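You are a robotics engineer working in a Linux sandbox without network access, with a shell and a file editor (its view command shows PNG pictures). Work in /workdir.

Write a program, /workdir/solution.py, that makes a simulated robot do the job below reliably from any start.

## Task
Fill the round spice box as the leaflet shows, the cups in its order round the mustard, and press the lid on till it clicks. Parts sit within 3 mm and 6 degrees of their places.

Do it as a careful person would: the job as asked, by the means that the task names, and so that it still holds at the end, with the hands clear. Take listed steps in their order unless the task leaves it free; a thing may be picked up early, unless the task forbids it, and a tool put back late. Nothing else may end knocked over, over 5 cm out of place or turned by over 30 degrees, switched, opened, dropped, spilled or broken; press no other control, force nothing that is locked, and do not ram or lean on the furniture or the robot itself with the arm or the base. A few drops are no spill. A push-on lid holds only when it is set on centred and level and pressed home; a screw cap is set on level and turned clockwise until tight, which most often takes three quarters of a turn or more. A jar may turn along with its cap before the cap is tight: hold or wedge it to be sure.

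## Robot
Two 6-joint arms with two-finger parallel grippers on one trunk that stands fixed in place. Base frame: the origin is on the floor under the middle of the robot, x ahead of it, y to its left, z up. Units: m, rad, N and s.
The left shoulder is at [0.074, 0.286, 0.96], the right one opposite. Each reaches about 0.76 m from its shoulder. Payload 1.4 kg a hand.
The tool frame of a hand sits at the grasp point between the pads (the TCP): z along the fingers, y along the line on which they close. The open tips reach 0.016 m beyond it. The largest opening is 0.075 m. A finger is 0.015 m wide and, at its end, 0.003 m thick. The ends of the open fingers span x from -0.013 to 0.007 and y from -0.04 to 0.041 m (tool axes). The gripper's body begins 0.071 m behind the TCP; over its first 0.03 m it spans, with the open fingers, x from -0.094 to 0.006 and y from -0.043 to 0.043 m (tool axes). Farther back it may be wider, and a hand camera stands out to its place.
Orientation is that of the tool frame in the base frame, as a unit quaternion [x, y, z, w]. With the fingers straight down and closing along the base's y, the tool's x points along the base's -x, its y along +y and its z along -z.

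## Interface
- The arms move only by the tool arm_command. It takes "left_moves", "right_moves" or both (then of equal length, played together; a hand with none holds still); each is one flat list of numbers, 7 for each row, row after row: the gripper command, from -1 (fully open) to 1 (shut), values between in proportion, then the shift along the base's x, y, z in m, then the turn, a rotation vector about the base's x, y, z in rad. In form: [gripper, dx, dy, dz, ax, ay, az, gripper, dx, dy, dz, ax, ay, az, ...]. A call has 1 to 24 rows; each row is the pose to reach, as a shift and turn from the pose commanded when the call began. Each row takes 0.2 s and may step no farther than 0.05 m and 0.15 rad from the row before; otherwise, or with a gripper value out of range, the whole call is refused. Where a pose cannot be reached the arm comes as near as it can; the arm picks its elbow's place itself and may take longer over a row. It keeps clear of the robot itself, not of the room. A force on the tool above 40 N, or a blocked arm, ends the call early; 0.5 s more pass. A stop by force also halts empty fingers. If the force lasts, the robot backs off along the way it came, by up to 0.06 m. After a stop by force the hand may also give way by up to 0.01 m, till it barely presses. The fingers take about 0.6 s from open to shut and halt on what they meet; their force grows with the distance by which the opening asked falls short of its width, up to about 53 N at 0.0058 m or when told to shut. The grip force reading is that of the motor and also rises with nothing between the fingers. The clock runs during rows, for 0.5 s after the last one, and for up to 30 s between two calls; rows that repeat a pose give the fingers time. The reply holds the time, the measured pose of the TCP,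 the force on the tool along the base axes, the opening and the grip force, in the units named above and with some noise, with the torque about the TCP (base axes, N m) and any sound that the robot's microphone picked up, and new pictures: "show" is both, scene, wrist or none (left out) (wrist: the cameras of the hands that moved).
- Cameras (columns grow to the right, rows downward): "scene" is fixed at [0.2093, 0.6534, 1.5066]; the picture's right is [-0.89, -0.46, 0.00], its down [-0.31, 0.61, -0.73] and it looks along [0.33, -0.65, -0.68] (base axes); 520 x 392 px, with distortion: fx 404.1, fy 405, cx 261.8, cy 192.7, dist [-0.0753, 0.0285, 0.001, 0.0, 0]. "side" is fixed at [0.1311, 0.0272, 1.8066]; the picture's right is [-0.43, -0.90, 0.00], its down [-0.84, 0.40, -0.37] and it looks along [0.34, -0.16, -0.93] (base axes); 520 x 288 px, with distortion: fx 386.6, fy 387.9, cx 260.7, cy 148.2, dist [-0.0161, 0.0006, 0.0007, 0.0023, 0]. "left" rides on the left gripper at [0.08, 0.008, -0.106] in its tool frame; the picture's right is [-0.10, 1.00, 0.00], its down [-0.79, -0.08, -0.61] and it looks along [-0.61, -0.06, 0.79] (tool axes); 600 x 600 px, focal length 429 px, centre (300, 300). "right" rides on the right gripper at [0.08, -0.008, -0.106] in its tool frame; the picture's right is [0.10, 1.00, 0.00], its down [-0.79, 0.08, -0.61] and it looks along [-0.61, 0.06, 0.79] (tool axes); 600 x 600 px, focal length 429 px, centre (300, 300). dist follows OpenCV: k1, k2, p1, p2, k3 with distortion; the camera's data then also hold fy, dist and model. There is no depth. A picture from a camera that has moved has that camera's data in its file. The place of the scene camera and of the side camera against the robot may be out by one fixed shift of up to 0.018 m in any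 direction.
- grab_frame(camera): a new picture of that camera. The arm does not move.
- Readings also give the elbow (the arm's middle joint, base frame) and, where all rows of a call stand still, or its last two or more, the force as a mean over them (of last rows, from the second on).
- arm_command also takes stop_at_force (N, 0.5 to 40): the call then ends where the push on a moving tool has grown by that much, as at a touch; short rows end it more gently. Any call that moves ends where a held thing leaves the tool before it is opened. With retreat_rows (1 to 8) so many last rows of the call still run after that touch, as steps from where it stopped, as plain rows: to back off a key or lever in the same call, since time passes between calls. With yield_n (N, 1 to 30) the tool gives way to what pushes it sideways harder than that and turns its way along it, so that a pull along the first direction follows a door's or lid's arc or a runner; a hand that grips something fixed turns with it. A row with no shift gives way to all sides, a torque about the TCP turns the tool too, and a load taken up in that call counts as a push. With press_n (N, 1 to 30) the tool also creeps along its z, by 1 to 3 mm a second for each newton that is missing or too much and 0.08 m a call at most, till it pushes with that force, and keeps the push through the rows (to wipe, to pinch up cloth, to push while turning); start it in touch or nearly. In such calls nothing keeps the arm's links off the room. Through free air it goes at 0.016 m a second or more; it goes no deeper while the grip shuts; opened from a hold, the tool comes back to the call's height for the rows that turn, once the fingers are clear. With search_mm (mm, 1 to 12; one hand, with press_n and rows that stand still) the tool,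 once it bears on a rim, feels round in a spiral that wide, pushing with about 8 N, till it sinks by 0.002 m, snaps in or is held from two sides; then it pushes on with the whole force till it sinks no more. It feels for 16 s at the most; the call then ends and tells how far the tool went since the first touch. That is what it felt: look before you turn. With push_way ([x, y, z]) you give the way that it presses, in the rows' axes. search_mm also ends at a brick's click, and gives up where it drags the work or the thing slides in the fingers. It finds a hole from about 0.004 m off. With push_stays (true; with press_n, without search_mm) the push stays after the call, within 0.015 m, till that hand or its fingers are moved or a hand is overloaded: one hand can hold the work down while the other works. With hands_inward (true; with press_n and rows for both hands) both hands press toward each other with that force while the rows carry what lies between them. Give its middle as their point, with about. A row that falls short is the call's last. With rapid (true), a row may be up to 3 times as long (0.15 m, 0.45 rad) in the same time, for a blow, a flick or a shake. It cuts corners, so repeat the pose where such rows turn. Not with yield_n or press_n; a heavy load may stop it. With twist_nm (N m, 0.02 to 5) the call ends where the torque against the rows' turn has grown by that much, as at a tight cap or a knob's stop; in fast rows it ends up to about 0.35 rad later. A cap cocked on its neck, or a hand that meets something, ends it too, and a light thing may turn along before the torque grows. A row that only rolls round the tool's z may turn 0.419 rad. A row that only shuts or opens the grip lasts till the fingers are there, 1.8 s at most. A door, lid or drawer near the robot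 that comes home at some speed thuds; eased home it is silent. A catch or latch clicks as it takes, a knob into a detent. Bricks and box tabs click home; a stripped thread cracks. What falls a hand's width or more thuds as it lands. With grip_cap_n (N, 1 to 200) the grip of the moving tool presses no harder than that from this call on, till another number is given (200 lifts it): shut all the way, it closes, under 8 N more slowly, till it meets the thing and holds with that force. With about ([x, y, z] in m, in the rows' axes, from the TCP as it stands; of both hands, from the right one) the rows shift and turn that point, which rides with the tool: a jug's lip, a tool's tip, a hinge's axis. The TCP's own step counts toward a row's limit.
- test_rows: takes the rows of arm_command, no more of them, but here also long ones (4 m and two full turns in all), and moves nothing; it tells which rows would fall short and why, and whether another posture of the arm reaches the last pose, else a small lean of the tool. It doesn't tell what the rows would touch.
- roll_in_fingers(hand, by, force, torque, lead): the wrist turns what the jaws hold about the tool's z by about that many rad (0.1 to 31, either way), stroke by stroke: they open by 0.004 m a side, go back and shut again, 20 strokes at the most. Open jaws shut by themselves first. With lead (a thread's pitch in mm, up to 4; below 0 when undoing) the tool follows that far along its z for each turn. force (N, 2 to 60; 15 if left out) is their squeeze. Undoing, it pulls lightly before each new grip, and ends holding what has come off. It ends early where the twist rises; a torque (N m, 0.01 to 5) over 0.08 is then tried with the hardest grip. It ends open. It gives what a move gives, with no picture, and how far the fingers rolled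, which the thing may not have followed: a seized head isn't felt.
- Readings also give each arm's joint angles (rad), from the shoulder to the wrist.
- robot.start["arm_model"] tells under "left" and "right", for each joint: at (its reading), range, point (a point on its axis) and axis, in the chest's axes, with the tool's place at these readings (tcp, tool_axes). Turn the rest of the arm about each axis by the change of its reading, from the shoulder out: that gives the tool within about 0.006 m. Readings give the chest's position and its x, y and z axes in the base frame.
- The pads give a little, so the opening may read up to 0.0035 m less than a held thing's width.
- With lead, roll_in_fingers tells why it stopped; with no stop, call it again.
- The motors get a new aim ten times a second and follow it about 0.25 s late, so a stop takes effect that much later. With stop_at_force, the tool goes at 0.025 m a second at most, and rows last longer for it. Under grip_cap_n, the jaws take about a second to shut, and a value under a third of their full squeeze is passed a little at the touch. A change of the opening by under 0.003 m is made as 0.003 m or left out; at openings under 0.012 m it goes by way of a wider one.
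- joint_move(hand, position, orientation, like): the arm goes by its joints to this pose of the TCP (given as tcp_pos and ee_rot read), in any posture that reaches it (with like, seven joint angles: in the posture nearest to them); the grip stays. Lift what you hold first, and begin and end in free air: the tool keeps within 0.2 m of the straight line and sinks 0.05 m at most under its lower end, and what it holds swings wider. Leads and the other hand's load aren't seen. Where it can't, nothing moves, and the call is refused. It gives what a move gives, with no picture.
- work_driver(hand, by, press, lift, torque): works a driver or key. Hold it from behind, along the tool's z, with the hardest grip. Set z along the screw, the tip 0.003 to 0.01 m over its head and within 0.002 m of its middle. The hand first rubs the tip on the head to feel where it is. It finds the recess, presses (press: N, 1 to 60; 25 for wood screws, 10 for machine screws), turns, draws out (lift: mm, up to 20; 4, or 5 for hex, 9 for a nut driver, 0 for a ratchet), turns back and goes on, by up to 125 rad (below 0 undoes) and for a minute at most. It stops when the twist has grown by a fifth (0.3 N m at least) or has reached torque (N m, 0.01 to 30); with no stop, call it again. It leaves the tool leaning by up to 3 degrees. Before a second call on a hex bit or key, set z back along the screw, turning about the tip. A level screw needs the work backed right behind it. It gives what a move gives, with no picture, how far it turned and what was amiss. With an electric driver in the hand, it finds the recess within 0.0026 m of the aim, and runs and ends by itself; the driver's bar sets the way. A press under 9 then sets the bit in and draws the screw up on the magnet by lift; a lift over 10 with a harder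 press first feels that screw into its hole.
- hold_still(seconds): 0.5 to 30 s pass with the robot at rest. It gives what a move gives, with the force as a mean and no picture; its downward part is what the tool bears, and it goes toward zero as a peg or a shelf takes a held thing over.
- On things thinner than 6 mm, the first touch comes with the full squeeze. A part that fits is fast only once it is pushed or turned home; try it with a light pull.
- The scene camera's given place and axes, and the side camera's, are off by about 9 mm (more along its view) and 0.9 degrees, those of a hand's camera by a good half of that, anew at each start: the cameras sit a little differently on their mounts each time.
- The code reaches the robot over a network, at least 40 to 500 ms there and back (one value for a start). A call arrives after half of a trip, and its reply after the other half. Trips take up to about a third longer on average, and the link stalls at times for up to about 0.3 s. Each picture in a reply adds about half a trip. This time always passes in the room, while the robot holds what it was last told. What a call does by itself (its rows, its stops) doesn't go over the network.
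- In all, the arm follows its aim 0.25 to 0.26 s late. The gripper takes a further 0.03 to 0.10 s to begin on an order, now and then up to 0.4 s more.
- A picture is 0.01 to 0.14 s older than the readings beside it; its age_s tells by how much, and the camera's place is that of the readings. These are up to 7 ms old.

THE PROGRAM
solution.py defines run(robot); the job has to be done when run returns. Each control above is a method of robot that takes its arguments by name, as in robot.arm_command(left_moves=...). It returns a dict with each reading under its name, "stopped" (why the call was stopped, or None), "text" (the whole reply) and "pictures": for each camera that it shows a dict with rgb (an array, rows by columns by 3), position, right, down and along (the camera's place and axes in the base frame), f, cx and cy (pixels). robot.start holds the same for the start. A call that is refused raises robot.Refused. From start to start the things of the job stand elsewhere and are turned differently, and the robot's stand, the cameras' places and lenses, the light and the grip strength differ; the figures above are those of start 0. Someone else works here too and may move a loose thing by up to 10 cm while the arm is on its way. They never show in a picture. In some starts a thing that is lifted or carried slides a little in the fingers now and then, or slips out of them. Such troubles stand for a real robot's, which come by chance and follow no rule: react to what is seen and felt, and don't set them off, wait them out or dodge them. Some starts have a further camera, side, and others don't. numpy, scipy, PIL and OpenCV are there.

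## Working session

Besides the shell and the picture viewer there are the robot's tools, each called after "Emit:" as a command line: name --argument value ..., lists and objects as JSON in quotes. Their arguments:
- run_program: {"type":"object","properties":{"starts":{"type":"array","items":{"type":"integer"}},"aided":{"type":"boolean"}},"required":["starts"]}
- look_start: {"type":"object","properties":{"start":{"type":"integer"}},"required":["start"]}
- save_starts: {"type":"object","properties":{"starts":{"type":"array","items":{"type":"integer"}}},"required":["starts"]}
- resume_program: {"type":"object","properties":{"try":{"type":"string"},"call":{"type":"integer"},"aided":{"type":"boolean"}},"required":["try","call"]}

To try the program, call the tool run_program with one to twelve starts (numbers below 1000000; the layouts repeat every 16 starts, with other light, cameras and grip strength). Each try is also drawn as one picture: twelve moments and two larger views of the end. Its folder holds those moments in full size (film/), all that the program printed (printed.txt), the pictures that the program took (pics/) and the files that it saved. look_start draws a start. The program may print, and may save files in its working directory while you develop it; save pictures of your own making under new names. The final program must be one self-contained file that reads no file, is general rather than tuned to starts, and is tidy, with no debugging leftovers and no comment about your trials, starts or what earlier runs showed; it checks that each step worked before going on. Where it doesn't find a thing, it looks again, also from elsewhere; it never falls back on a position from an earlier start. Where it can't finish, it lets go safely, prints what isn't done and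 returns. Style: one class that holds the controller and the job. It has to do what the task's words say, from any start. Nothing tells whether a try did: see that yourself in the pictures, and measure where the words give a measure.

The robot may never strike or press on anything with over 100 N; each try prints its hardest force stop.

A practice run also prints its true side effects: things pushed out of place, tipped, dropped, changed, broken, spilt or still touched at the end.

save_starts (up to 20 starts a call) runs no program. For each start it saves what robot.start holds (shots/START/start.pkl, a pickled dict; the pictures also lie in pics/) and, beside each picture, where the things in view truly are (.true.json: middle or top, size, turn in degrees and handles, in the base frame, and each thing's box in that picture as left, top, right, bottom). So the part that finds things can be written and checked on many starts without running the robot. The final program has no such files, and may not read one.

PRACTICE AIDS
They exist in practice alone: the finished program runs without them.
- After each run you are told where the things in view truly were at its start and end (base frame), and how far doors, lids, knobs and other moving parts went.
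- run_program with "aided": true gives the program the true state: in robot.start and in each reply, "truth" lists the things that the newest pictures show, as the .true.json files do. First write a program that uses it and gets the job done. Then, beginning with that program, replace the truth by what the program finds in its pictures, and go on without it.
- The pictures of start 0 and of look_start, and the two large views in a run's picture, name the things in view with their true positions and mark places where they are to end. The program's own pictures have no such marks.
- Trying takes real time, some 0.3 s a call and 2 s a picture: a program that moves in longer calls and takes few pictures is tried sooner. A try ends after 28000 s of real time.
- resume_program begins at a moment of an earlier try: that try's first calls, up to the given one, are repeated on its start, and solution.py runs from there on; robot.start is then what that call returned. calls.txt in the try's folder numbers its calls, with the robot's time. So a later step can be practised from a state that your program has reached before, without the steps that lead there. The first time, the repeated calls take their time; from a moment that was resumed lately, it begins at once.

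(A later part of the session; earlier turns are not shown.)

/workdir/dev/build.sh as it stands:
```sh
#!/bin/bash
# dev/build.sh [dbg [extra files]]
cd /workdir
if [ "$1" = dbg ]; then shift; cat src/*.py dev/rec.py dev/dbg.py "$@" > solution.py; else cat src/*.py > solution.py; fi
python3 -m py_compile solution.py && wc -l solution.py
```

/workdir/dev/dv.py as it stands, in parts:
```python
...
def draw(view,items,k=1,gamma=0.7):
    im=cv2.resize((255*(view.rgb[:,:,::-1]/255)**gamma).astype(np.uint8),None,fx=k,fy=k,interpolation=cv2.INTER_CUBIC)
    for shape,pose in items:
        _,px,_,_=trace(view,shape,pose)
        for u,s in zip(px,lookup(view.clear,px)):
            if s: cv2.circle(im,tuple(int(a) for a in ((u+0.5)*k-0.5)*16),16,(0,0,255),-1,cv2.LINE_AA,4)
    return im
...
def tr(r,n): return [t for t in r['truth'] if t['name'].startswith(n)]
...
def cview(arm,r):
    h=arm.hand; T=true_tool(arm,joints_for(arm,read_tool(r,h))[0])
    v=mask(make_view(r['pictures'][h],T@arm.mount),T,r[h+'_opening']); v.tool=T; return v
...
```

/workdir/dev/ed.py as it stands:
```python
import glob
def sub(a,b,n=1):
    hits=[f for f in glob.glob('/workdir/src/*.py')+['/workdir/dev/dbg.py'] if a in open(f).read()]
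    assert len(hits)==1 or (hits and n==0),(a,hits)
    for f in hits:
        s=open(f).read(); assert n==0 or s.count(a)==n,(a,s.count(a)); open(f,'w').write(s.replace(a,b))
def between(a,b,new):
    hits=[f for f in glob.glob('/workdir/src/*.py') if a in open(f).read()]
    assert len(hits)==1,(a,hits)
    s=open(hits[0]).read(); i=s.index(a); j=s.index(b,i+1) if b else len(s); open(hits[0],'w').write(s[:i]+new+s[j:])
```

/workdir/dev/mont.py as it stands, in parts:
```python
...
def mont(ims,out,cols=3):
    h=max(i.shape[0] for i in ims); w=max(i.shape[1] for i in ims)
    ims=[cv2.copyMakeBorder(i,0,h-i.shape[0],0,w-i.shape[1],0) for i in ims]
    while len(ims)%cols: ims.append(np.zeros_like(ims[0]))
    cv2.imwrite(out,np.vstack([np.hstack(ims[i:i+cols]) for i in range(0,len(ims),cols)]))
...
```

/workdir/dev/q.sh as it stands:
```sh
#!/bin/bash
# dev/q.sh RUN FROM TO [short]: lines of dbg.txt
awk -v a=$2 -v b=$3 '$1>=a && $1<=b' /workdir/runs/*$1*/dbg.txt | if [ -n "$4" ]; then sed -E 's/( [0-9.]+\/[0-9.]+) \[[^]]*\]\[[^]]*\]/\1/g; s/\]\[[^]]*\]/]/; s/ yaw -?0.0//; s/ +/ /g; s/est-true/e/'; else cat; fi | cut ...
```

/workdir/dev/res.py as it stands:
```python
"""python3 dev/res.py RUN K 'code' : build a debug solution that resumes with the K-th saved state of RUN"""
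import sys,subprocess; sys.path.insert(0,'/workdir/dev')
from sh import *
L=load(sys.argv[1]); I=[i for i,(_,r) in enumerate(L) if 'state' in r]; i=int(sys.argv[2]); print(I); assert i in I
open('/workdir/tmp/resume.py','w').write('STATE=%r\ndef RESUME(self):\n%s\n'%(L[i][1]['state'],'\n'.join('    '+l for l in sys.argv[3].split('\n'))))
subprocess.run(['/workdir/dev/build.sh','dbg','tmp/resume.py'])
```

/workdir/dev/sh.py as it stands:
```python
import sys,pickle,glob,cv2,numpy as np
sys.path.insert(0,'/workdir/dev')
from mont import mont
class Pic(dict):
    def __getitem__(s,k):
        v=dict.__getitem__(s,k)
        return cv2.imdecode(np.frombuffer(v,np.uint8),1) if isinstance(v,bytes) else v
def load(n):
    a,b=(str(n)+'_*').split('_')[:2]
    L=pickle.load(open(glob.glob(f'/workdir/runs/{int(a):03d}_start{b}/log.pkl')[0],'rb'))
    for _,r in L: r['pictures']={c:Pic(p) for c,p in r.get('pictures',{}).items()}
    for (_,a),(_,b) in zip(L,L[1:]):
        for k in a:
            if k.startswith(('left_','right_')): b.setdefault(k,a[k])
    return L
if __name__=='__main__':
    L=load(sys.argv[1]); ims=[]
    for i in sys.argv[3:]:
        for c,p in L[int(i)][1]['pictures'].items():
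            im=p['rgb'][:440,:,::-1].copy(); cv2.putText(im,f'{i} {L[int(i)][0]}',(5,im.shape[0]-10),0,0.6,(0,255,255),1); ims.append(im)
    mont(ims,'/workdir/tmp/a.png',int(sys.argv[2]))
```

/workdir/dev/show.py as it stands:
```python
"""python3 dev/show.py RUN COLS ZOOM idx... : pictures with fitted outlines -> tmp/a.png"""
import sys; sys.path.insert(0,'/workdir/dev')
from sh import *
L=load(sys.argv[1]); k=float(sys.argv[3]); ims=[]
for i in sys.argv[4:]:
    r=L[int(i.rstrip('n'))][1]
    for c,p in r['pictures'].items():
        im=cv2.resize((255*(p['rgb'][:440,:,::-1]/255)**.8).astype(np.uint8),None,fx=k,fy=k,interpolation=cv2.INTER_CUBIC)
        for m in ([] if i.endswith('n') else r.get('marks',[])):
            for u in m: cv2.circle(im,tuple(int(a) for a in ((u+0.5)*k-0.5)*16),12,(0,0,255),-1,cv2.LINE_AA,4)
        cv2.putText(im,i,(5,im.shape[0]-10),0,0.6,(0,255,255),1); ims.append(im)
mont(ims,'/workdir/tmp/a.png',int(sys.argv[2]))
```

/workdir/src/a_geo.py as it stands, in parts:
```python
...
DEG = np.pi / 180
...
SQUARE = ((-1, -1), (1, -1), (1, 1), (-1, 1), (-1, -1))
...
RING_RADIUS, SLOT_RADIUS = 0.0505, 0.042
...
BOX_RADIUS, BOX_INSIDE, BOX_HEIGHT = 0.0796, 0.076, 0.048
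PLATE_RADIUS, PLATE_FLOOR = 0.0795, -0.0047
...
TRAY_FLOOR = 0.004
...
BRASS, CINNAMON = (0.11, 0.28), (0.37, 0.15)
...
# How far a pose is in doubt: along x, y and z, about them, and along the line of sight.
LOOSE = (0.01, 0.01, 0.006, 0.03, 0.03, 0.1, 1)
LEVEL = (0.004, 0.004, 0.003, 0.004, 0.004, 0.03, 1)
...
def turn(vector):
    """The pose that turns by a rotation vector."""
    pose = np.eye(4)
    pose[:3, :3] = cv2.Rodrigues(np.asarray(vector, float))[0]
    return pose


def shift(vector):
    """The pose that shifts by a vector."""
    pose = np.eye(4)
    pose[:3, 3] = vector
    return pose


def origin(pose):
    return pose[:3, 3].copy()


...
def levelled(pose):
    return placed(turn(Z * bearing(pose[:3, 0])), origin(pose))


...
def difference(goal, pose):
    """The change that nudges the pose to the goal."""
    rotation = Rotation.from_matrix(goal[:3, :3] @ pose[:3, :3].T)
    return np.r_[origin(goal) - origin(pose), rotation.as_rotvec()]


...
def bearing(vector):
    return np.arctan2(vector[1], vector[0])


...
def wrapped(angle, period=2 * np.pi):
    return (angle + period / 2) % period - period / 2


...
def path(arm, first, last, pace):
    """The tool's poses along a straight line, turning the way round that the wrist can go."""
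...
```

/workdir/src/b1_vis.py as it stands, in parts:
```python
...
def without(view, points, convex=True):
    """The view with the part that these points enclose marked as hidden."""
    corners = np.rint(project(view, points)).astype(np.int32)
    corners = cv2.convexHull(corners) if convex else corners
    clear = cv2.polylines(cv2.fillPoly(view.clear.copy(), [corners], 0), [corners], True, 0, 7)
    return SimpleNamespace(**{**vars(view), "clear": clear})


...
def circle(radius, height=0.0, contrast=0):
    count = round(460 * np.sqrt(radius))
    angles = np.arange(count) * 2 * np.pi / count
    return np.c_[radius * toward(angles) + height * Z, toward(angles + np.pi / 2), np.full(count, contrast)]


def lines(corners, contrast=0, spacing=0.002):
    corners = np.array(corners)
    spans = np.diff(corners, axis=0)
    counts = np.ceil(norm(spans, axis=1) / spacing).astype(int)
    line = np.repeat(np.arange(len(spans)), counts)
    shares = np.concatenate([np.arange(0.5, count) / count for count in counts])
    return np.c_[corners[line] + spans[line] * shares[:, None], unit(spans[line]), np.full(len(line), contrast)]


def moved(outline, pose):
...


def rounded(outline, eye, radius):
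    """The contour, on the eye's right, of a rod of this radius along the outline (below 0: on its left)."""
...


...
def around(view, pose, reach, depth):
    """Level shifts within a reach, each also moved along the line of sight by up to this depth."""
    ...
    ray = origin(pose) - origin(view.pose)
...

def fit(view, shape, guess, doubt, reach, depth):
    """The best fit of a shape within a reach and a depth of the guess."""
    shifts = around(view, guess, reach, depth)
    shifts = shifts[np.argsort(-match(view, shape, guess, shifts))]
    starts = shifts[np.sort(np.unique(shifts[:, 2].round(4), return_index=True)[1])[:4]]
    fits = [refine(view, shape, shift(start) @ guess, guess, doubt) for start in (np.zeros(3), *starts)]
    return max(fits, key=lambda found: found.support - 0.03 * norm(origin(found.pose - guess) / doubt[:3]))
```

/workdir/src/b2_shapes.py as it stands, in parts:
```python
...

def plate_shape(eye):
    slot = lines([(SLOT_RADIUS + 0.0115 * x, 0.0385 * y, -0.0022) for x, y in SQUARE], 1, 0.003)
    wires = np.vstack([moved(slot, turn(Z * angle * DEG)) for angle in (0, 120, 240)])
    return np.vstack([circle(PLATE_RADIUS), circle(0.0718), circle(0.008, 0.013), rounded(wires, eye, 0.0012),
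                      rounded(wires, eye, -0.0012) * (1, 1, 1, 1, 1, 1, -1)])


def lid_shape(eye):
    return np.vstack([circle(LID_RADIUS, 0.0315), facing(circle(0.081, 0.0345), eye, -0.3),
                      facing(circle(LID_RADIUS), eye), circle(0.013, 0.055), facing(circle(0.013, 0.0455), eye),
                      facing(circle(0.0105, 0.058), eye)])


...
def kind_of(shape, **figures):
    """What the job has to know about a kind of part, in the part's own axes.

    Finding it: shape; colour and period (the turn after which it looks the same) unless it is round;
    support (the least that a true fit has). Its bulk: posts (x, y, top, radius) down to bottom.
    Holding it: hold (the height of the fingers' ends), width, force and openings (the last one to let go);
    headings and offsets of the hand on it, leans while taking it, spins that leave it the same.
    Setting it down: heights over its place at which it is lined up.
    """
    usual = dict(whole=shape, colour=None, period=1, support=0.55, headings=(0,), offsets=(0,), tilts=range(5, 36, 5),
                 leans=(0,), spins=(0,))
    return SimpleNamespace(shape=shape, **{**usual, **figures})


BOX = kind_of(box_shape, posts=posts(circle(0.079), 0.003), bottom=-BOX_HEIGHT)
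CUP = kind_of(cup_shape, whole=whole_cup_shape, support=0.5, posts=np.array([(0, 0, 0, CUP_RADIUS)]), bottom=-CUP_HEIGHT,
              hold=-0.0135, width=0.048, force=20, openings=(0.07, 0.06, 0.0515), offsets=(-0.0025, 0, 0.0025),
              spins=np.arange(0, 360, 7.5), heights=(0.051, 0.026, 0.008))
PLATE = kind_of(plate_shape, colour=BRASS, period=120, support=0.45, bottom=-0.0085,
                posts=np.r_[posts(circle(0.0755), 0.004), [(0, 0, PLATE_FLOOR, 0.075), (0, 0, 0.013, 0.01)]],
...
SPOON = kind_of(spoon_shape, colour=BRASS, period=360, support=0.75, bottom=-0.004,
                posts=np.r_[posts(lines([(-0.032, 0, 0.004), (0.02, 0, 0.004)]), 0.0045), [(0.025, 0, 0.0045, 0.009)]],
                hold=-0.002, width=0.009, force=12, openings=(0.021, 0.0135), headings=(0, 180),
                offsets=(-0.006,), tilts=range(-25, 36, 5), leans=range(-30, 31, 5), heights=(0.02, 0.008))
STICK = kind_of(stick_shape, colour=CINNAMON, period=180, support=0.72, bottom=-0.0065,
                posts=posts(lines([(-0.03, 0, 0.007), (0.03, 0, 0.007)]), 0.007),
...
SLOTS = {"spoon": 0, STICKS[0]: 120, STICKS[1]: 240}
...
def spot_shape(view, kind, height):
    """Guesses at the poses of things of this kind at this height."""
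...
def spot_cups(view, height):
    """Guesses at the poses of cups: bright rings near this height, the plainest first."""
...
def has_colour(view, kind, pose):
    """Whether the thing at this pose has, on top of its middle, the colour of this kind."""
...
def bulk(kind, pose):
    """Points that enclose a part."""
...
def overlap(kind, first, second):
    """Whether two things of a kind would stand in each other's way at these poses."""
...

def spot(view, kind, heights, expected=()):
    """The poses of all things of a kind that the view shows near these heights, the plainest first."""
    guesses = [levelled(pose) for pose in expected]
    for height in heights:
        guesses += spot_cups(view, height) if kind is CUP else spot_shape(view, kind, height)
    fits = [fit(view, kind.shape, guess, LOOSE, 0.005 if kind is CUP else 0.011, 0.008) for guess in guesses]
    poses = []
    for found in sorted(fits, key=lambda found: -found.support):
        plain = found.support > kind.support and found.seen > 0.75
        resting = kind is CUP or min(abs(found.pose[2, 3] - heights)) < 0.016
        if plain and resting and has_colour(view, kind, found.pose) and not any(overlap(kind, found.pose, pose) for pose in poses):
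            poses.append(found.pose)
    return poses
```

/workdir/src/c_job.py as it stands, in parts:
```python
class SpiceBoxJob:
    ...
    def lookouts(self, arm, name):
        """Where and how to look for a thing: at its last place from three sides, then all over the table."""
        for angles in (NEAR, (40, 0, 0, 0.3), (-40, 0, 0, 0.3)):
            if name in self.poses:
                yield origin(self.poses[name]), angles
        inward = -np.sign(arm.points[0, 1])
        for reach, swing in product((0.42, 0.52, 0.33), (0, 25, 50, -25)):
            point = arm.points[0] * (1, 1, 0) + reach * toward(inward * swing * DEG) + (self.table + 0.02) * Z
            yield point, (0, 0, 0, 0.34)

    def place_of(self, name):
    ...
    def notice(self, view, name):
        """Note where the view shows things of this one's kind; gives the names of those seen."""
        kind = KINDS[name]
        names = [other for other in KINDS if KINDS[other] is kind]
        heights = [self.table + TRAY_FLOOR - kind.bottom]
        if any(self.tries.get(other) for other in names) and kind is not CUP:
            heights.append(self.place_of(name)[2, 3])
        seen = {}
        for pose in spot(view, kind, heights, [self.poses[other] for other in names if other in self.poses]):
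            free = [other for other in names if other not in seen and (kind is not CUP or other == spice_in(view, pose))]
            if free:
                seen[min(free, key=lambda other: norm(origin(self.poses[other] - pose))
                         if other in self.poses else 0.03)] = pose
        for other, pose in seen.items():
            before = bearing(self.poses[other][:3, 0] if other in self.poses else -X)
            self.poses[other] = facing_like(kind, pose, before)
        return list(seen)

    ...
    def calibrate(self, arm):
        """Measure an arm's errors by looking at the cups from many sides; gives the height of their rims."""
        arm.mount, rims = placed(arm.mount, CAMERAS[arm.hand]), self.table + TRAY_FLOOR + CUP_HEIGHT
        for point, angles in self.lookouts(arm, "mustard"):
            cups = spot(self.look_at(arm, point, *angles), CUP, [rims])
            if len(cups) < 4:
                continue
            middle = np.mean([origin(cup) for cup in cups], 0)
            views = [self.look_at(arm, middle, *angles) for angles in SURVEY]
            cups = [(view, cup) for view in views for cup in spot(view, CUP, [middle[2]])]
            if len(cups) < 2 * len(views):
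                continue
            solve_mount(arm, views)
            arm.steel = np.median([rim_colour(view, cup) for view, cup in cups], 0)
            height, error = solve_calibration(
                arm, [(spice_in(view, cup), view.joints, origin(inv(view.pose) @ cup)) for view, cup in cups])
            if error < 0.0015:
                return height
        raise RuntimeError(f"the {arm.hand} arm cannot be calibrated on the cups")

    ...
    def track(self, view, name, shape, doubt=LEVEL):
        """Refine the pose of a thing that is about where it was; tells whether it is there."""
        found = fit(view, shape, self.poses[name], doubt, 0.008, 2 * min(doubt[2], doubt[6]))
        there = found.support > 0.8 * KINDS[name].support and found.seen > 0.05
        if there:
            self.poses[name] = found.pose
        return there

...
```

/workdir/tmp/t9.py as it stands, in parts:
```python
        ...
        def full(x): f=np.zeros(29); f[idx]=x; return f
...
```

View /workdir/tmp/a.png

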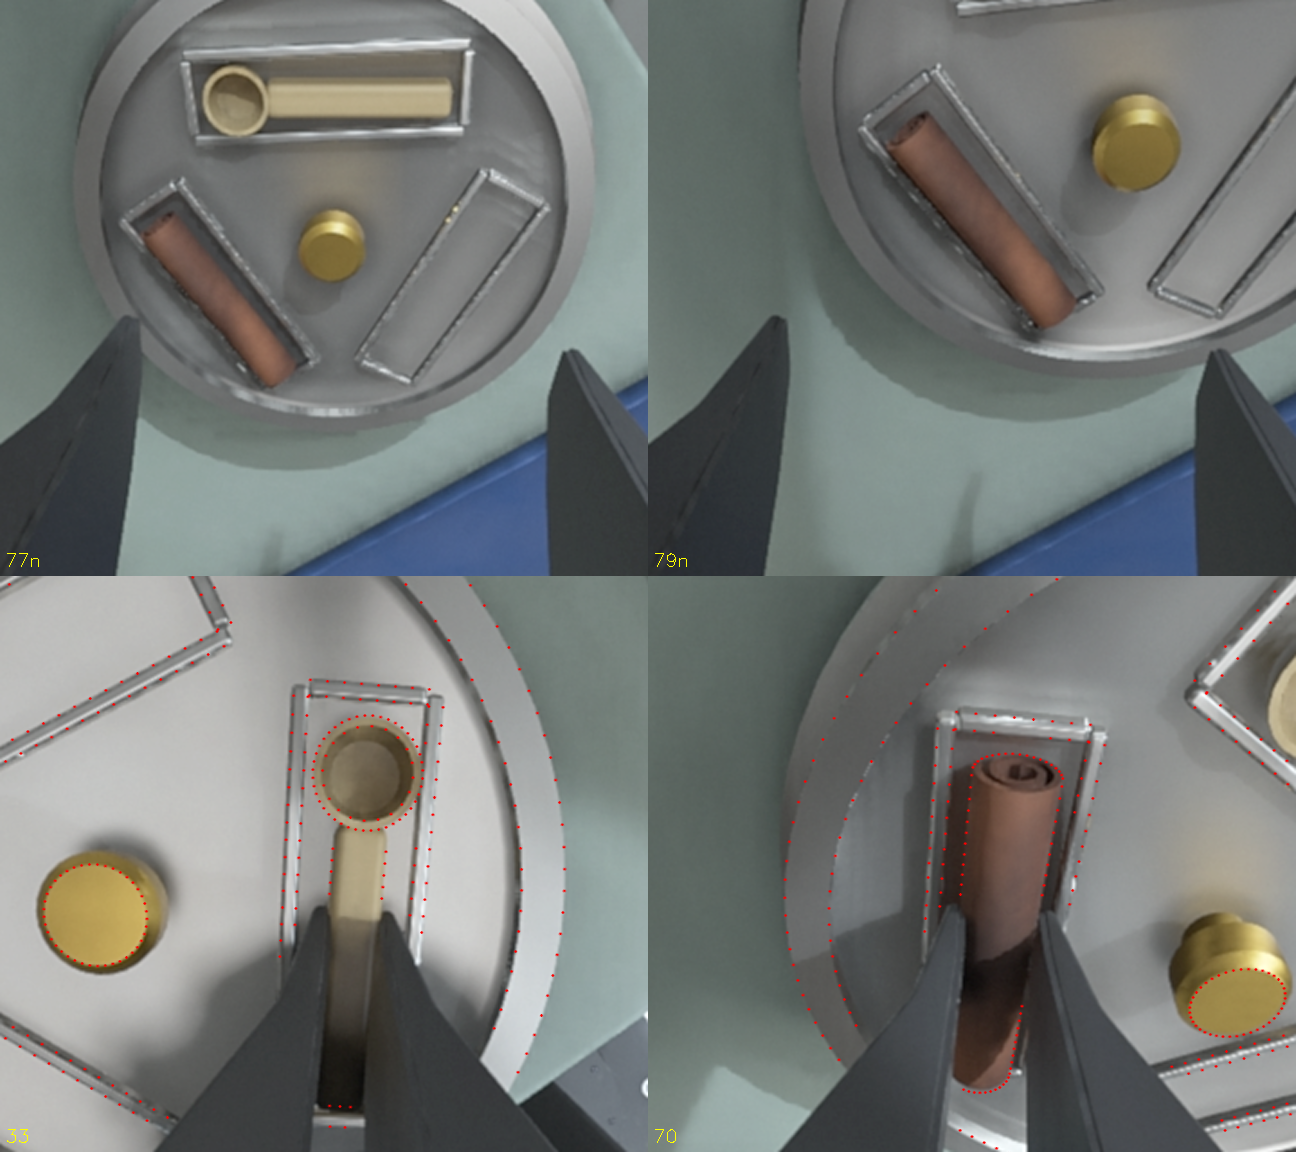

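```bash
cd /workdir && cat > tmp/t6.py <<'E'
import sys,re,time; sys.path.insert(0,'dev')
from dv import *
L=load(22); S=pickle.loads(L[0][1]['state']); arm=S['right']; ims=[]
for i in (2,):
    r=L[i][1]; v=cview(arm,r); v.steel=arm.steel; t=tr(r,'little')[0]; c=np.array(t['centre']); t0=time.time()
    G=spot_shape(v,SPOON,S['table']+TRAY_FLOOR-SPOON.bottom); print(i,'%.1f s'%(time.time()-t0)); F=[]
    for g in G:
        f=fit(v,spoon_shape,g,LOOSE,.011,.008); F.append(f)
        print('  ',(origin(g)-c)*1000,'%.1f'%(wrapped(bearing(g[:3,0])-t['yaw']*DEG)/DEG),'->',(origin(f.pose)-c)*1000,'%.2f %.2f'%(f.support,f.seen))
    ims.append(draw(v,[(spoon_shape,G[0])],1.6)[:720])
mont(ims,'tmp/a.png',1)
E
python3 tmp/t6.py
```

```text
2 1.7 s
   [ 8.72 -4.11 -6.15] -2.0 -> [ 5.87 -5.29 -2.92] 0.86 0.75
   [ -5.28 -15.31  -6.15] 86.0 -> [ -6.36 -15.59  -4.09] 0.57 1.00
   [-5.28 21.09 -6.15] 90.0 -> [-4.16 20.18 -6.66] 0.57 1.00
   [ 1.72  5.69 -6.15] 134.0 -> [ 3.22  6.32 -6.48] 0.46 1.00
   [ 10.12 -16.71  -6.15] -170.0 -> [  8.48 -15.35  -5.39] 0.57 0.78
   [14.32  7.09 -6.15] 14.0 -> [ 18.56  -5.08 -12.73] 0.57 0.84
```

View /workdir/tmp/a.png

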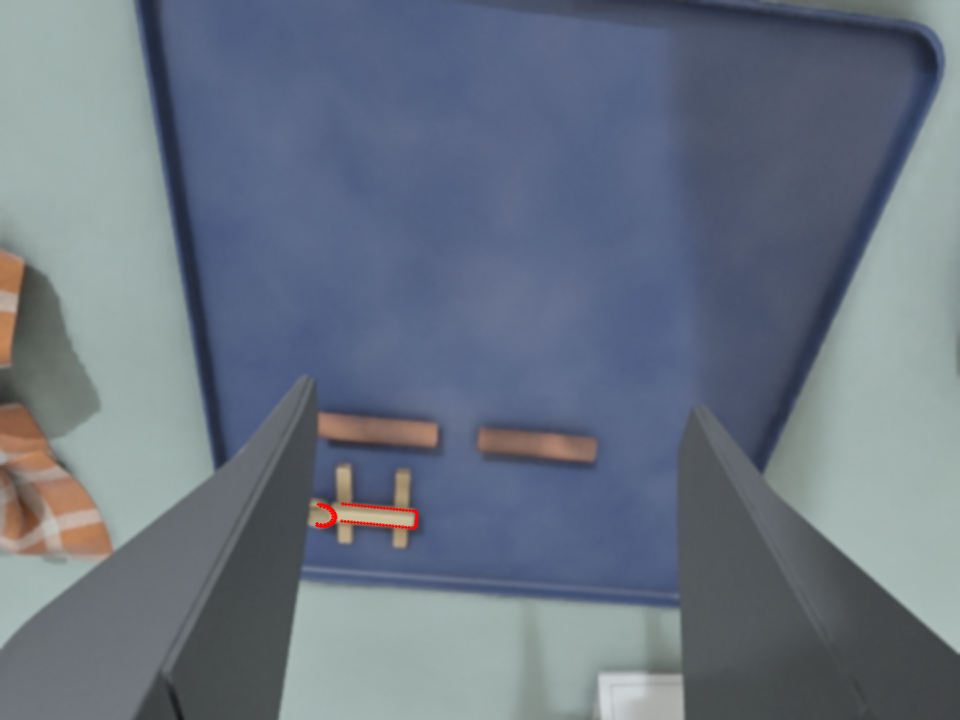

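```bash
cd /workdir && cat > tmp/e.py <<'E'
import sys; sys.path.insert(0,'dev')
from ed import *
between('def spot(view',None,'''def spot(view, kind, height, expected=()):
    """The poses of all things of a kind that the view shows near this height, the plainest first."""
    guesses = [levelled(pose) for pose in expected]
    guesses += spot_cups(view, height) if kind is CUP else spot_shape(view, kind, height)
    fits = [fit(view, kind.shape, guess, kind.doubt) for guess in guesses]
    poses = []
    for found in sorted(fits, key=lambda found: -found.support):
        plain = found.support > kind.support and found.seen > 0.75 and has_colour(view, kind, found.pose)
        resting = kind is CUP or abs(found.pose[2, 3] - height) < 0.016
        if plain and resting and not any(overlap(kind, found.pose, pose) for pose in poses):
            poses.append(found.pose)
    return poses
''')
sub('''def fit(view, shape, guess, doubt, reach, depth):
    """The best fit of a shape within a reach and a depth of the guess."""
    shifts = around(view, guess, reach, depth)
''','''def fit(view, shape, guess, doubt):
    """The best fit of a shape within twice the doubt of the guess."""
    shifts = around(view, guess, max(2 * doubt[0], 0.007), 2 * min(doubt[2], doubt[6]))
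''')
sub('doubt, 0.008, 2 * min(doubt[2], doubt[6]))','doubt)')
sub('LOOSE = (0.01, 0.01, 0.006, 0.03, 0.03, 0.1, 1)','LOOSE = (0.006, 0.006, 0.004, 0.03, 0.03, 0.1, 1)\nLYING = (0.006, 0.006, 0.001, 0.004, 0.004, 0.1, 1)')
sub('dict(whole=shape, colour=None,','dict(whole=shape, doubt=LOOSE, colour=None,')
sub('kind_of(stick_shape, colour=CINNAMON,','kind_of(stick_shape, doubt=LYING, colour=CINNAMON,')
between('        heights = [self.table + TRAY_FLOOR','            free = [other','''        expected = [self.poses[other] for other in names if other in self.poses]
        if kind in (BOX, CUP):
            poses = spot(view, kind, self.table + TRAY_FLOOR - kind.bottom, expected)
        else:
            box = self.poses["box"]
            poses = spot(without(view, bulk(BOX, box)), kind, self.table + TRAY_FLOOR - kind.bottom, expected)
            if self.tries[names[0]]:
                poses += [pose for pose in spot(view, kind, self.place_of(name)[2, 3], expected)
                          if norm(origin(pose - box)) < BOX_RADIUS]
        seen = {}
        for pose in poses:
''')
sub('CUP, [rims])','CUP, rims)'); sub('CUP, [middle[2]])','CUP, middle[2])')
sub('product((0.42, 0.52, 0.33), (0, 25, 50, -25))','product((0.49, 0.6, 0.36), (0, 25, 50, -25))')
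E
python3 tmp/e.py; cat > tmp/t7.py <<'E'
import sys,re,time; sys.path.insert(0,'dev')
from dv import *
def mk(r,z,hw=.0115,hl=.0385,signed=0):
    def shape(eye):
        slot = lines([(SLOT_RADIUS + hw * x, hl * y, z) for x, y in SQUARE], signed, 0.003)
        wires = np.vstack([moved(slot, turn(Z * angle * DEG)) for angle in (0, 120, 240)])
        return np.vstack([circle(PLATE_RADIUS), circle(0.0718), circle(0.008, 0.013), rounded(wires, eye, r), rounded(wires, eye, -r) * (1, 1, 1, 1, 1, 1, -1)])
    return shape
for run,h,I in ((20,'left',(5,8,12)),(22,'right',(25,33,44,64,70,77)),(21,'right',(17,98))):
    L=load(run); S=pickle.loads(L[0][1]['state']); arm=S[h]
    for i in I:
        r=L[i][1]; v=cview(arm,r); t=tr(r,'inner')[0]; g=shift(np.array(t['centre'])-.002*Z+[.002,-.003,0])@turn(Z*(t['yaw']-90)*DEG); print(run,i,end=' ')
        for sh in (mk(.0012,-.0022,signed=1),mk(.0012,-.0022),mk(.0014,-.0028)):
            f=fit(v,sh,g,LOOSE); w=fit(v,sh,g@turn(Z*.2),LOOSE[:5]+(.001,1)); d=difference(f.pose,g); print('| %.2f/%.2f %4.1f %4.1f %4.1f %4.1f'%(f.support,w.support,*d[:3]*1000,d[5]/DEG),end=' ')
        print()
E
python3 tmp/t7.py
```

```text
20 5 | 0.78/0.47 -1.9 -1.1  2.1 -1.3 | 0.79/0.55 -1.9 -1.1  2.1 -1.3 | 0.81/0.55 -1.8 -1.1  2.4 -1.2 
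20 8 | 0.74/0.42 -1.8  1.0  1.0 -0.7 | 0.75/0.49 -1.8  1.1  1.0 -0.5 | 0.71/0.50 -1.8  1.0  1.0 -0.8 
20 12 | 0.73/0.44 -1.8  1.4  0.8 -0.7 | 0.75/0.51 -1.8  1.4  0.7 -0.6 | 0.72/0.50 -1.8  1.4  0.7 -0.7 
22 25 | 0.50/0.42  0.8  1.2  2.2 -0.6 | 0.82/0.48  1.0  1.3  2.4 -0.9 | 0.74/0.48  0.8  1.3  2.1 -0.7 
22 33 | 0.38/0.36  2.1 -0.7 -2.5 -0.9 | 0.82/0.43  2.5 -0.1  2.1 -1.1 | 0.75/0.44  2.4 -0.2  2.0 -0.9 
22 44 | 0.78/0.44  2.1  2.4  3.1 -0.8 | 0.80/0.52  2.1  2.4  3.1 -0.8 | 0.74/0.52  2.2  2.4  3.3 -0.6 
22 64 | 0.58/0.39  2.8  2.0  3.7 -1.1 | 0.70/0.46  2.8  2.0  3.9 -1.1 | 0.64/0.45  2.9  2.2  3.5 -0.5 
22 70 | 0.56/0.33  3.1  0.8  2.3 -1.0 | 0.62/0.40  3.2  0.6  1.6 -1.1 | 0.63/0.37  3.2  0.8  1.7 -0.7 
22 77 | 0.74/0.44  2.0  3.0  3.9 -0.9 | 0.80/0.51  2.0  3.1  3.8 -0.9 | 0.74/0.52  2.1  3.1  4.0 -0.8 
21 17 | 0.75/0.41  1.1  2.5  2.4 -1.1 | 0.75/0.48  1.1  2.5  2.4 -1.0 | 0.66/0.48  1.2  2.5  2.1 -0.6 
21 98 | 0.70/0.38  2.3  0.9  2.3 -1.2 | 0.73/0.45  2.3  0.9  2.3 -1.1 | 0.66/0.45  2.4  0.9  1.9 -0.6 
```

```bash
cd /workdir && cat > tmp/e.py <<'E'
import sys; sys.path.insert(0,'dev')
from ed import *
between('def plate_shape(','def lid_shape(','''def plate_shape(eye):
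    slot = lines([(SLOT_RADIUS + 0.0115 * x, 0.0385 * y, -0.0022) for x, y in SQUARE], 0.003)
    ribs = np.vstack([moved(slot, turn(Z * angle * DEG)) for angle in SLOTS.values()])
    return np.vstack([circle(PLATE_RADIUS), circle(0.0718), circle(0.008, 0.013),
                      rounded(ribs, eye, 0.0012), rounded(ribs, eye, -0.0012)])


''')
sub('def lines(corners, contrast=0, spacing=0.002)','def lines(corners, spacing=0.002)')
sub('np.full(len(line), contrast)','np.zeros(len(line))')
sub('period=120, support=0.45,','period=120, support=0.58,')
E
python3 tmp/e.py; python3 dev/res.py 22 44 'self.pack(self.right,tuple(SLOTS)); self.pack(self.left,("lid",))'; sed -n '727,729p' runs/022*/calls.txt
```

```text
1208 solution.py
[0, 44, 77, 86, 95, 104, 115, 126]
727 1139.2 s arm_command
728 1139.5 s grab_frame
729 1158.7 s arm_command
```

Emit:
resume_program --try "022_start2" --call 728 --aided true

```text
start 2: the program crashed; ended at 1532 s after 196 calls; force stops 0; side effects: sb lid is still touched; picture: runs/023_start2/film.png
truly, at the start (base frame, m): round spice box middle [0.55, 0.004, 0.764], turned -74.0 degrees; mustard cup middle [0.495, -0.28, 0.762], turned -90.0 degrees; turmeric cup middle [0.41, -0.18, 0.762], turned -90.0 degrees; chilli powder cup middle [0.495, -0.18, 0.762], turned -90.0 degrees; urad dal cup middle [0.58, -0.18, 0.762], turned -90.0 degrees; cumin cup middle [0.41, -0.38, 0.762], turned -90.0 degrees; fennel cup middle [0.495, -0.38, 0.762], turned -90.0 degrees; chana dal cup middle [0.41, -0.28, 0.762], turned -90.0 degrees; inner plate middle [0.436, 0.258, 0.755], turned -93.0 degrees; cinnamon stick middle [0.565, -0.255, 0.751], turned -90.0 degrees; cinnamon stick middle [0.565, -0.345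, 0.751], turned -90.0 degrees; little spice spoon middle [0.625, -0.355, 0.754], turned -90.0 degrees; spice box lid middle [0.595, 0.383, 0.773], turned -93.0 degrees; blue tray middle [0.519, 0.322, 0.747], turned -93.0 degrees; dishcloth middle [0.556, -0.597, 0.759], its own corners [[0.514, -0.574, 0.741], [0.511, -0.653, 0.747], [0.653, -0.644, 0.742], [0.7, -0.522, 0.741]], 27% lying open; navy tray middle [0.52, -0.28, 0.747], turned -90.0 degrees
truly, at the end (base frame, m): round spice box middle [0.41, 0.014, 0.764], turned -76.0 degrees; inner plate middle [0.41, 0.014, 0.792], turned -40.0 degrees; cinnamon stick middle [0.396, 0.053, 0.792], turned -160.0 degrees; cinnamon stick middle [0.45, 0.006, 0.792], turned 80.0 degrees; little spice spoon middle [0.383, -0.018, 0.789], turned -43.0 degrees; spice box lid middle [0.409, 0.014, 0.812], turned -145.0 degrees; navy tray middle [0.52, -0.28, 0.747], turned -90.0 degrees; blue tray middle [0.519, 0.322, 0.747], turned -93.0 degrees; spice box leaflet middle [0.847, 0.049, 0.873], turned -82.0 degrees
Traceback (most recent call last):
  File "solution.py", line 1202, in run
    j.run()
    ~~~~~^^
  File "solution.py", line 1098, in run
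    self.fill()
    ~~~~~~~~~^^
  File "solution.py", line 1201, in <lambda>
    vars(j).update(pickle.loads(STATE)); j.fill = lambda: RESUME(j)
                                                          ~~~~~~^^^
  File "solution.py", line 1208, in RESUME
    self.pack(self.right,tuple(SLOTS)); self.pack(self.left,("lid",))
                                        ~~~~~~~~~^^^^^^^^^^^^^^^^^^^^
  File "solution.py", line 1195, in pack
    s.keep(); return super().pack(arm, names)
                     ~~~~~~~~~~~~^^^^^^^^^^^^
  File "solution.py", line 1065, in pack
    self.press_lid()
    ~~~~~~~~~~~~~~^^
  File "solution.py", line 1005, in press_lid
    self.send(self.left, np.zeros((6, 6)), press_n=30, push_way=[0, 0, -1], search_mm=4)
    ~~~~~~~~~^^^^^^^^^^^^^^^^^^^^^^^^^^^^^^^^^^^^^^^^^^^^^^^^^^^^^^^^^^^^^^^^^^^^^^^^^^^
  File "solution.py", line 1153, in send
    ok = super().send(arm, changes, **o); r = s.reading
  File "solution.py", line 723, in send
    rows = [[1 - 2 * arm.opening / WIDE_OPEN, *difference(pose, arm.command)] for pose in poses]
                                               ~~~~~~~~~~^^^^^^^^^^^^^^^^^^^
  File "solution.py", line 101, in difference
    rotation = Rotation.from_matrix(goal[:3, :3] @ pose[:3, :3].T)
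                                    ~~~~^^^^^^^^
IndexError: too many indices for array: array is 1-dimensional, but 2 were indexed
```

```bash
cd /workdir && dev/q.sh 023_ 0 400 s | grep -v notice | head -70
```

```text
0 PACK ('spoon', 'first stick', 'second stick')
4 PICK first stick try 1 [569.0 -347.3 751.4] t 1146.3
4 plan op 0.03 tilt 5 lean 0 leeway 12.4
7 at [0.2 0.5 41.8] first 0.96/1.00 Fz -0
9 at [1.5 0.0 20.6] first 0.96/1.00 Fz 1
11 at [-0.8 0.1 -2.3] first 0.94/1.00 Fz 0
13 at [-1.3 -0.4 -3.1] first 0.93/1.00 Fz -1
15 at [0.7 -0.7 2.5] first 0.95/1.00 Fz -1
17 fingers 0 0.013 14.1
22 at [2.9 0.8 23.7] first 0.90/0.65 plate 0.76/0.63 e [1.3 -0.2 -1.8] yaw -0.5 tilt 3 Fz 0
24 at [0.7 0.1 21.1] first 0.79/0.65 plate 0.76/0.64 e [1.0 -0.0 -1.4] yaw -1.1 tilt 3 Fz 0
26 at [-1.0 0.5 6.9] plate 0.67/0.60 e [1.2 0.4 -1.7] yaw -1.1 tilt 3 Fz 0
28 TOUCH [-0.4 0.6 -0.0] held [-0.0 -0.3 0.6][-0.1 0.2 0.3] plate 0.63/0.58 first 0.73/0.65 e [0.8 0.5 -0.6] yaw -0.8 tilt 2 Fz 2
30 at [0.4 -0.7 1.2] plate 0.63/0.59 e [0.5 -0.6 0.9] yaw -1.1 tilt 1 Fz 2
32 at [0.7 -0.7 0.0] plate 0.61/0.59 e [0.8 0.4 0.1] yaw -1.0 tilt 0 Fz 2
34 at [1.1 -0.2 0.6] plate 0.62/0.59 e [1.3 -0.2 -0.2] yaw -0.8 tilt 1 Fz 0
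36 at [0.8 0.0 0.3] plate 0.61/0.59 e [1.1 -0.1 0.4] yaw -0.2 tilt 1 Fz -1
38 fingers 0.0175 0.017 0.0
42 packed spoon True [-0.3 -0.2 -0.0] e [-0.4 0.6 -0.5] yaw -0.2 tilt 0
42 packed first stick False [-1.0 1.9 0.0] e [1.4 -0.5 -0.2] yaw -0.1 tilt 0
44 PICK first stick try 2 [458.8 4.8 795.3] t 1226.6
44 plan op 0.03 tilt 10 lean 0 leeway 17.9
47 at [-0.4 -0.7 40.3] first 0.95/1.00 Fz 1
49 at [0.8 0.1 22.0] first 0.90/1.00 Fz 0
51 at [-0.1 -0.4 1.2] first 0.92/1.00 Fz 1
53 fingers 0 0.013 14.2
57 at [0.7 1.8 20.8] first 0.82/0.62 plate 0.69/0.63 e [1.0 0.9 -2.6] yaw -0.1 tilt 1 Fz 0
59 at [-0.7 1.4 17.8] first 0.85/0.62 plate 0.69/0.63 e [1.5 1.1 -2.7] yaw -0.7 tilt 1 Fz 1
61 at [-0.0 0.7 20.9] first 0.88/0.62 plate 0.73/0.64 e [1.2 0.6 -2.7] yaw -0.3 tilt 1 Fz 0
63 at [0.3 0.9 11.3] plate 0.67/0.61 e [0.7 0.9 -2.4] yaw -0.3 tilt 1 Fz 1
65 at [-0.3 -0.0 7.9] plate 0.62/0.61 e [0.9 1.0 -1.8] yaw -0.8 tilt 1 Fz 0
67 TOUCH [0.1 -0.4 -0.0] held [-0.0 -1.0 1.5][0.1 -0.3 -0.2] plate 0.61/0.58 first 0.79/0.62 e [1.3 0.3 -0.6] yaw -1.4 tilt 1 Fz 3
69 at [0.9 0.2 0.8] plate 0.61/0.59 e [1.0 0.2 0.7] yaw -1.1 tilt 1 Fz 1
71 at [0.6 -2.5 0.4] plate 0.64/0.58 e [0.7 0.4 0.4] yaw -0.4 tilt 0 Fz 2
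73 at [1.1 0.2 0.2] plate 0.62/0.58 e [0.4 0.2 0.3] yaw -0.9 tilt 1 Fz 2
75 at [-0.4 -0.1 -0.0] plate 0.63/0.57 e [0.7 -0.1 0.1] yaw -0.9 tilt 0 Fz 1
77 fingers 0.0175 0.018 0.1
81 packed spoon True [-0.3 -0.2 -0.0] e [-0.4 0.6 -0.4] yaw -0.2 tilt 0
81 packed first stick True [0.5 0.7 0.0] e [1.4 -0.8 -0.2] yaw -0.4 tilt 0
83 PICK second stick try 1 [568.5 -257.1 750.8] t 1300.8
83 plan op 0.03 tilt 5 lean 0 leeway 13.0
86 at [0.4 0.2 42.7] secon 0.95/1.00 Fz 1
88 at [0.5 0.1 20.9] secon 0.94/1.00 Fz 0
90 at [-0.3 0.1 0.3] secon 0.93/1.00 Fz 1
92 fingers 0 0.0135 9.2
96 at [0.2 1.6 22.3] secon 0.87/0.58 plate 0.76/0.68 e [1.6 1.4 -2.2] yaw -0.4 tilt 1 Fz 0
98 at [0.0 1.6 21.0] secon 0.85/0.57 plate 0.75/0.67 e [2.4 1.3 -1.5] yaw -0.9 tilt 0 Fz -0
100 at [-0.1 0.5 19.8] secon 0.85/0.57 plate 0.77/0.66 e [2.3 1.2 -1.7] yaw -1.2 tilt 0 Fz 1
102 at [-0.5 -0.1 6.8] plate 0.71/0.63 e [1.9 1.5 -1.7] yaw -1.2 tilt 0 Fz 0
104 TOUCH [-1.7 -0.5 -0.0] held [-1.4 -0.7 1.5][-0.0 0.2 -0.1] plate 0.65/0.60 secon 0.89/0.58 e [0.8 1.2 0.5] yaw -1.3 tilt 0 Fz 3
106 at [-0.4 0.4 -0.2] plate 0.65/0.60 e [1.0 1.1 0.2] yaw -1.3 tilt 0 Fz -0
108 fingers 0.0175 0.0175 0.0
111 packed spoon True [-0.4 -0.2 -0.0] e [-0.5 0.8 -0.6] yaw -0.4 tilt 0
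111 packed first stick True [0.3 0.6 0.0] e [1.5 -0.7 -0.2] yaw -0.8 tilt 0
111 packed second stick True [-1.1 -0.6 -0.0] e [0.6 0.9 0.7] yaw -1.2 tilt 0
111 PACK ('lid',)
114 PICK lid try 1 [611.3 380.2 753.5] t 1372.5
114 plan op 0.05 tilt 16 lean 1 leeway 13.1
117 LOST lid 0.23/0.66
117 STEER FAILED
123 PICK lid try 2 [615.6 382.0 753.5] t 1392.0
123 plan op 0.05 tilt 18 lean 1 leeway 20.1
126 LOST lid 0.19/0.65
126 STEER FAILED
132 PICK lid try 3 [610.9 381.1 750.9] t 1413.9
132 plan op 0.05 tilt 17 lean 1 leeway 21.8
135 LOST lid 0.25/0.65
135 STEER FAILED
140 PICK lid try 4 [608.7 380.7 749.5] t 1434.7
140 plan op 0.05 tilt 17 lean 1 leeway 22.7
```

```bash
cd /workdir && dev/q.sh 023_ 112 117;  dev/q.sh 023_ 140 400 | grep -v notice | head -70; python3 dev/show.py 23 2 1.1 114 117 143 193
```

```text
114 notice lid 1 True 0.81 0.81 0.81 0.39 0.39 0.30 0.21
114 PICK lid try 1 [611.3 380.2 753.5] t 1372.5
114   plan op 0.05 tilt 16 lean 1 leeway 13.1
117 LOST  lid 0.23/0.66 [-4.6 -1.7 -6.1][0.0 -0.0 0.0]
117 STEER FAILED
140 PICK lid try 4 [608.7 380.7 749.5] t 1434.7
140   plan op 0.05 tilt 17 lean 1 leeway 22.7
143 LOST  lid 0.24/0.66 [-3.9 -1.3 -3.9][0.1 -0.0 0.1]
143 STEER FAILED
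152 PICK lid try 5 [601.4 381.6 742.3] t 1468.7
152   plan op 0.05 tilt 15 lean 2 leeway 21.6
155   at [0.4 1.0 37.4][0.4 0.6 0.4]  lid 0.89/0.68 [-0.7 -1.6 0.3][-0.5 -0.4 -0.5]  Fz 0
157   at [1.6 1.7 20.0][0.4 0.4 0.6]  lid 0.87/0.70 [-1.1 -0.5 -0.7][-0.2 -0.2 -0.3]  Fz 0
159   at [0.9 0.9 17.1][0.1 0.0 0.2]  lid 0.86/0.70 [-0.1 -0.3 0.2][-0.1 -0.2 -0.2]  Fz 0
161   at [3.6 0.8 6.0][-0.1 -0.4 -0.2]  lid 0.82/0.70 [-0.3 -1.2 -0.4][-0.1 0.0 -0.0]  Fz 0
163   at [0.8 0.4 0.2][-0.2 0.2 -0.2]  lid 0.77/0.73 [-0.2 0.1 0.5][0.1 -0.0 0.0]  Fz -1
165 fingers 0 0.0245 42.6
171   at [-3.0 -0.4 37.7][2.6 1.2 0.3]  lid 0.67/0.54 [-3.4 1.5 2.2][2.3 0.9 -0.0] box 0.85/0.29 [0.1 0.0 0.0][-0.0 0.0 -0.2] est-true [-1.3 0.5 3.3] yaw 0.0 tilt 3 Fz -2
173   at [-2.5 1.4 30.0][1.1 0.5 0.1]  lid 0.57/0.60 [-0.6 -0.2 -0.2][0.2 -0.0 -0.0] box 0.85/0.25 [0.0 -0.0 0.0][0.0 0.0 -0.0] est-true [-1.1 -0.3 3.5] yaw 0.0 tilt 1 Fz -1
175   at [-0.7 1.6 34.3][0.5 0.4 -0.7]  lid 0.64/0.60 [1.0 1.5 0.1][0.3 -0.1 -0.0] box 0.86/0.28 [0.1 0.0 0.0][-0.0 0.0 0.6] est-true [-0.1 0.3 2.8] yaw 0.0 tilt 1 Fz -1
177   at [0.2 -0.2 37.7][-0.1 -0.1 0.1]  lid 0.56/0.60 [-0.5 -1.1 0.4][-0.1 -0.0 -0.0] box 0.87/0.29 [-0.0 -0.0 0.0][-0.0 0.0 -0.3] est-true [-0.8 -0.0 3.2] yaw 0.0 tilt 1 Fz -0
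179   at [1.2 2.0 20.2][0.2 -0.1 0.3]  lid 0.66/0.64 [1.6 3.2 -0.9][0.2 0.0 -0.0] box 0.86/0.19 [-0.1 -0.1 -0.0][0.0 -0.0 -0.3] est-true [0.2 2.5 1.7] yaw 0.0 tilt 1 Fz -1
181   at [1.9 1.4 18.9][-0.0 -0.3 0.1]  lid 0.72/0.64 [0.6 1.4 -0.6][0.1 -0.1 -0.0] box 0.89/0.17 [0.1 0.0 -0.0][0.0 -0.0 -0.2] est-true [1.1 2.6 1.4] yaw 0.0 tilt 1 Fz -1
183   at [1.6 0.7 19.5][-0.1 0.0 0.3]  lid 0.71/0.64 [0.5 0.5 -0.0][0.1 -0.0 -0.0] box 0.87/0.17 [0.1 -0.0 -0.0][0.0 -0.0 -0.2] est-true [0.5 2.8 1.0] yaw 0.0 tilt 1 Fz -1
185   at [0.6 0.7 17.6][0.2 -0.1 0.5]  lid 0.69/0.64 [-0.8 -1.1 -0.3][0.1 -0.1 -0.0] box 0.88/0.17 [-0.1 0.0 -0.0][0.0 -0.0 -0.2] est-true [0.7 3.1 1.1] yaw 0.0 tilt 1 Fz 1
187   at [0.8 1.1 14.4][0.4 -0.2 0.2]  lid 0.70/0.64 [0.7 1.3 0.3][0.1 0.2 0.0] box 0.92/0.17 [0.0 -0.0 -0.0][0.0 -0.0 -0.2] est-true [0.9 2.7 1.0] yaw 0.0 tilt 1 Fz -1
189   at [1.0 1.4 12.6][0.4 -0.2 0.3]  lid 0.69/0.64 [-0.4 -0.1 -0.2][0.1 -0.0 -0.0] box 0.93/0.16 [0.1 0.0 -0.0][0.0 -0.0 -0.2] est-true [1.1 3.0 1.1] yaw 0.0 tilt 1 Fz -0
191   at [0.7 2.0 9.5][0.4 -0.1 0.1]  lid 0.68/0.65 [-0.2 0.5 -0.2][0.1 -0.1 -0.0] box 0.92/0.15 [-0.9 -0.0 -0.0][0.0 -0.0 -0.3] est-true [0.7 3.7 0.0] yaw 0.0 tilt 1 Fz -2
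193   at [0.8 1.6 11.5][0.4 0.0 0.3]  lid 0.70/0.65 [0.3 0.5 -0.4][-0.0 0.1 0.0] box 0.92/0.16 [-0.0 -0.1 -0.0][0.0 -0.0 -0.3] est-true [0.7 2.3 1.0] yaw 0.0 tilt 1 Fz -1
195   at [0.7 1.8 8.7][0.3 -0.1 0.5]  lid 0.65/0.65 [-0.2 0.5 -0.2][0.1 0.0 0.0] box 0.94/0.15 [0.0 -0.0 -0.0][0.0 -0.0 -0.3] est-true [1.7 2.4 0.2] yaw 0.0 tilt 1 Fz -1
195 END real 423 s, sim 1532 s {'urad dal': 4, 'turmeric': 2, 'chana dal': 2, 'fennel': 3, 'cumin': 2, 'first stick': 2, 'lid': 5}
```

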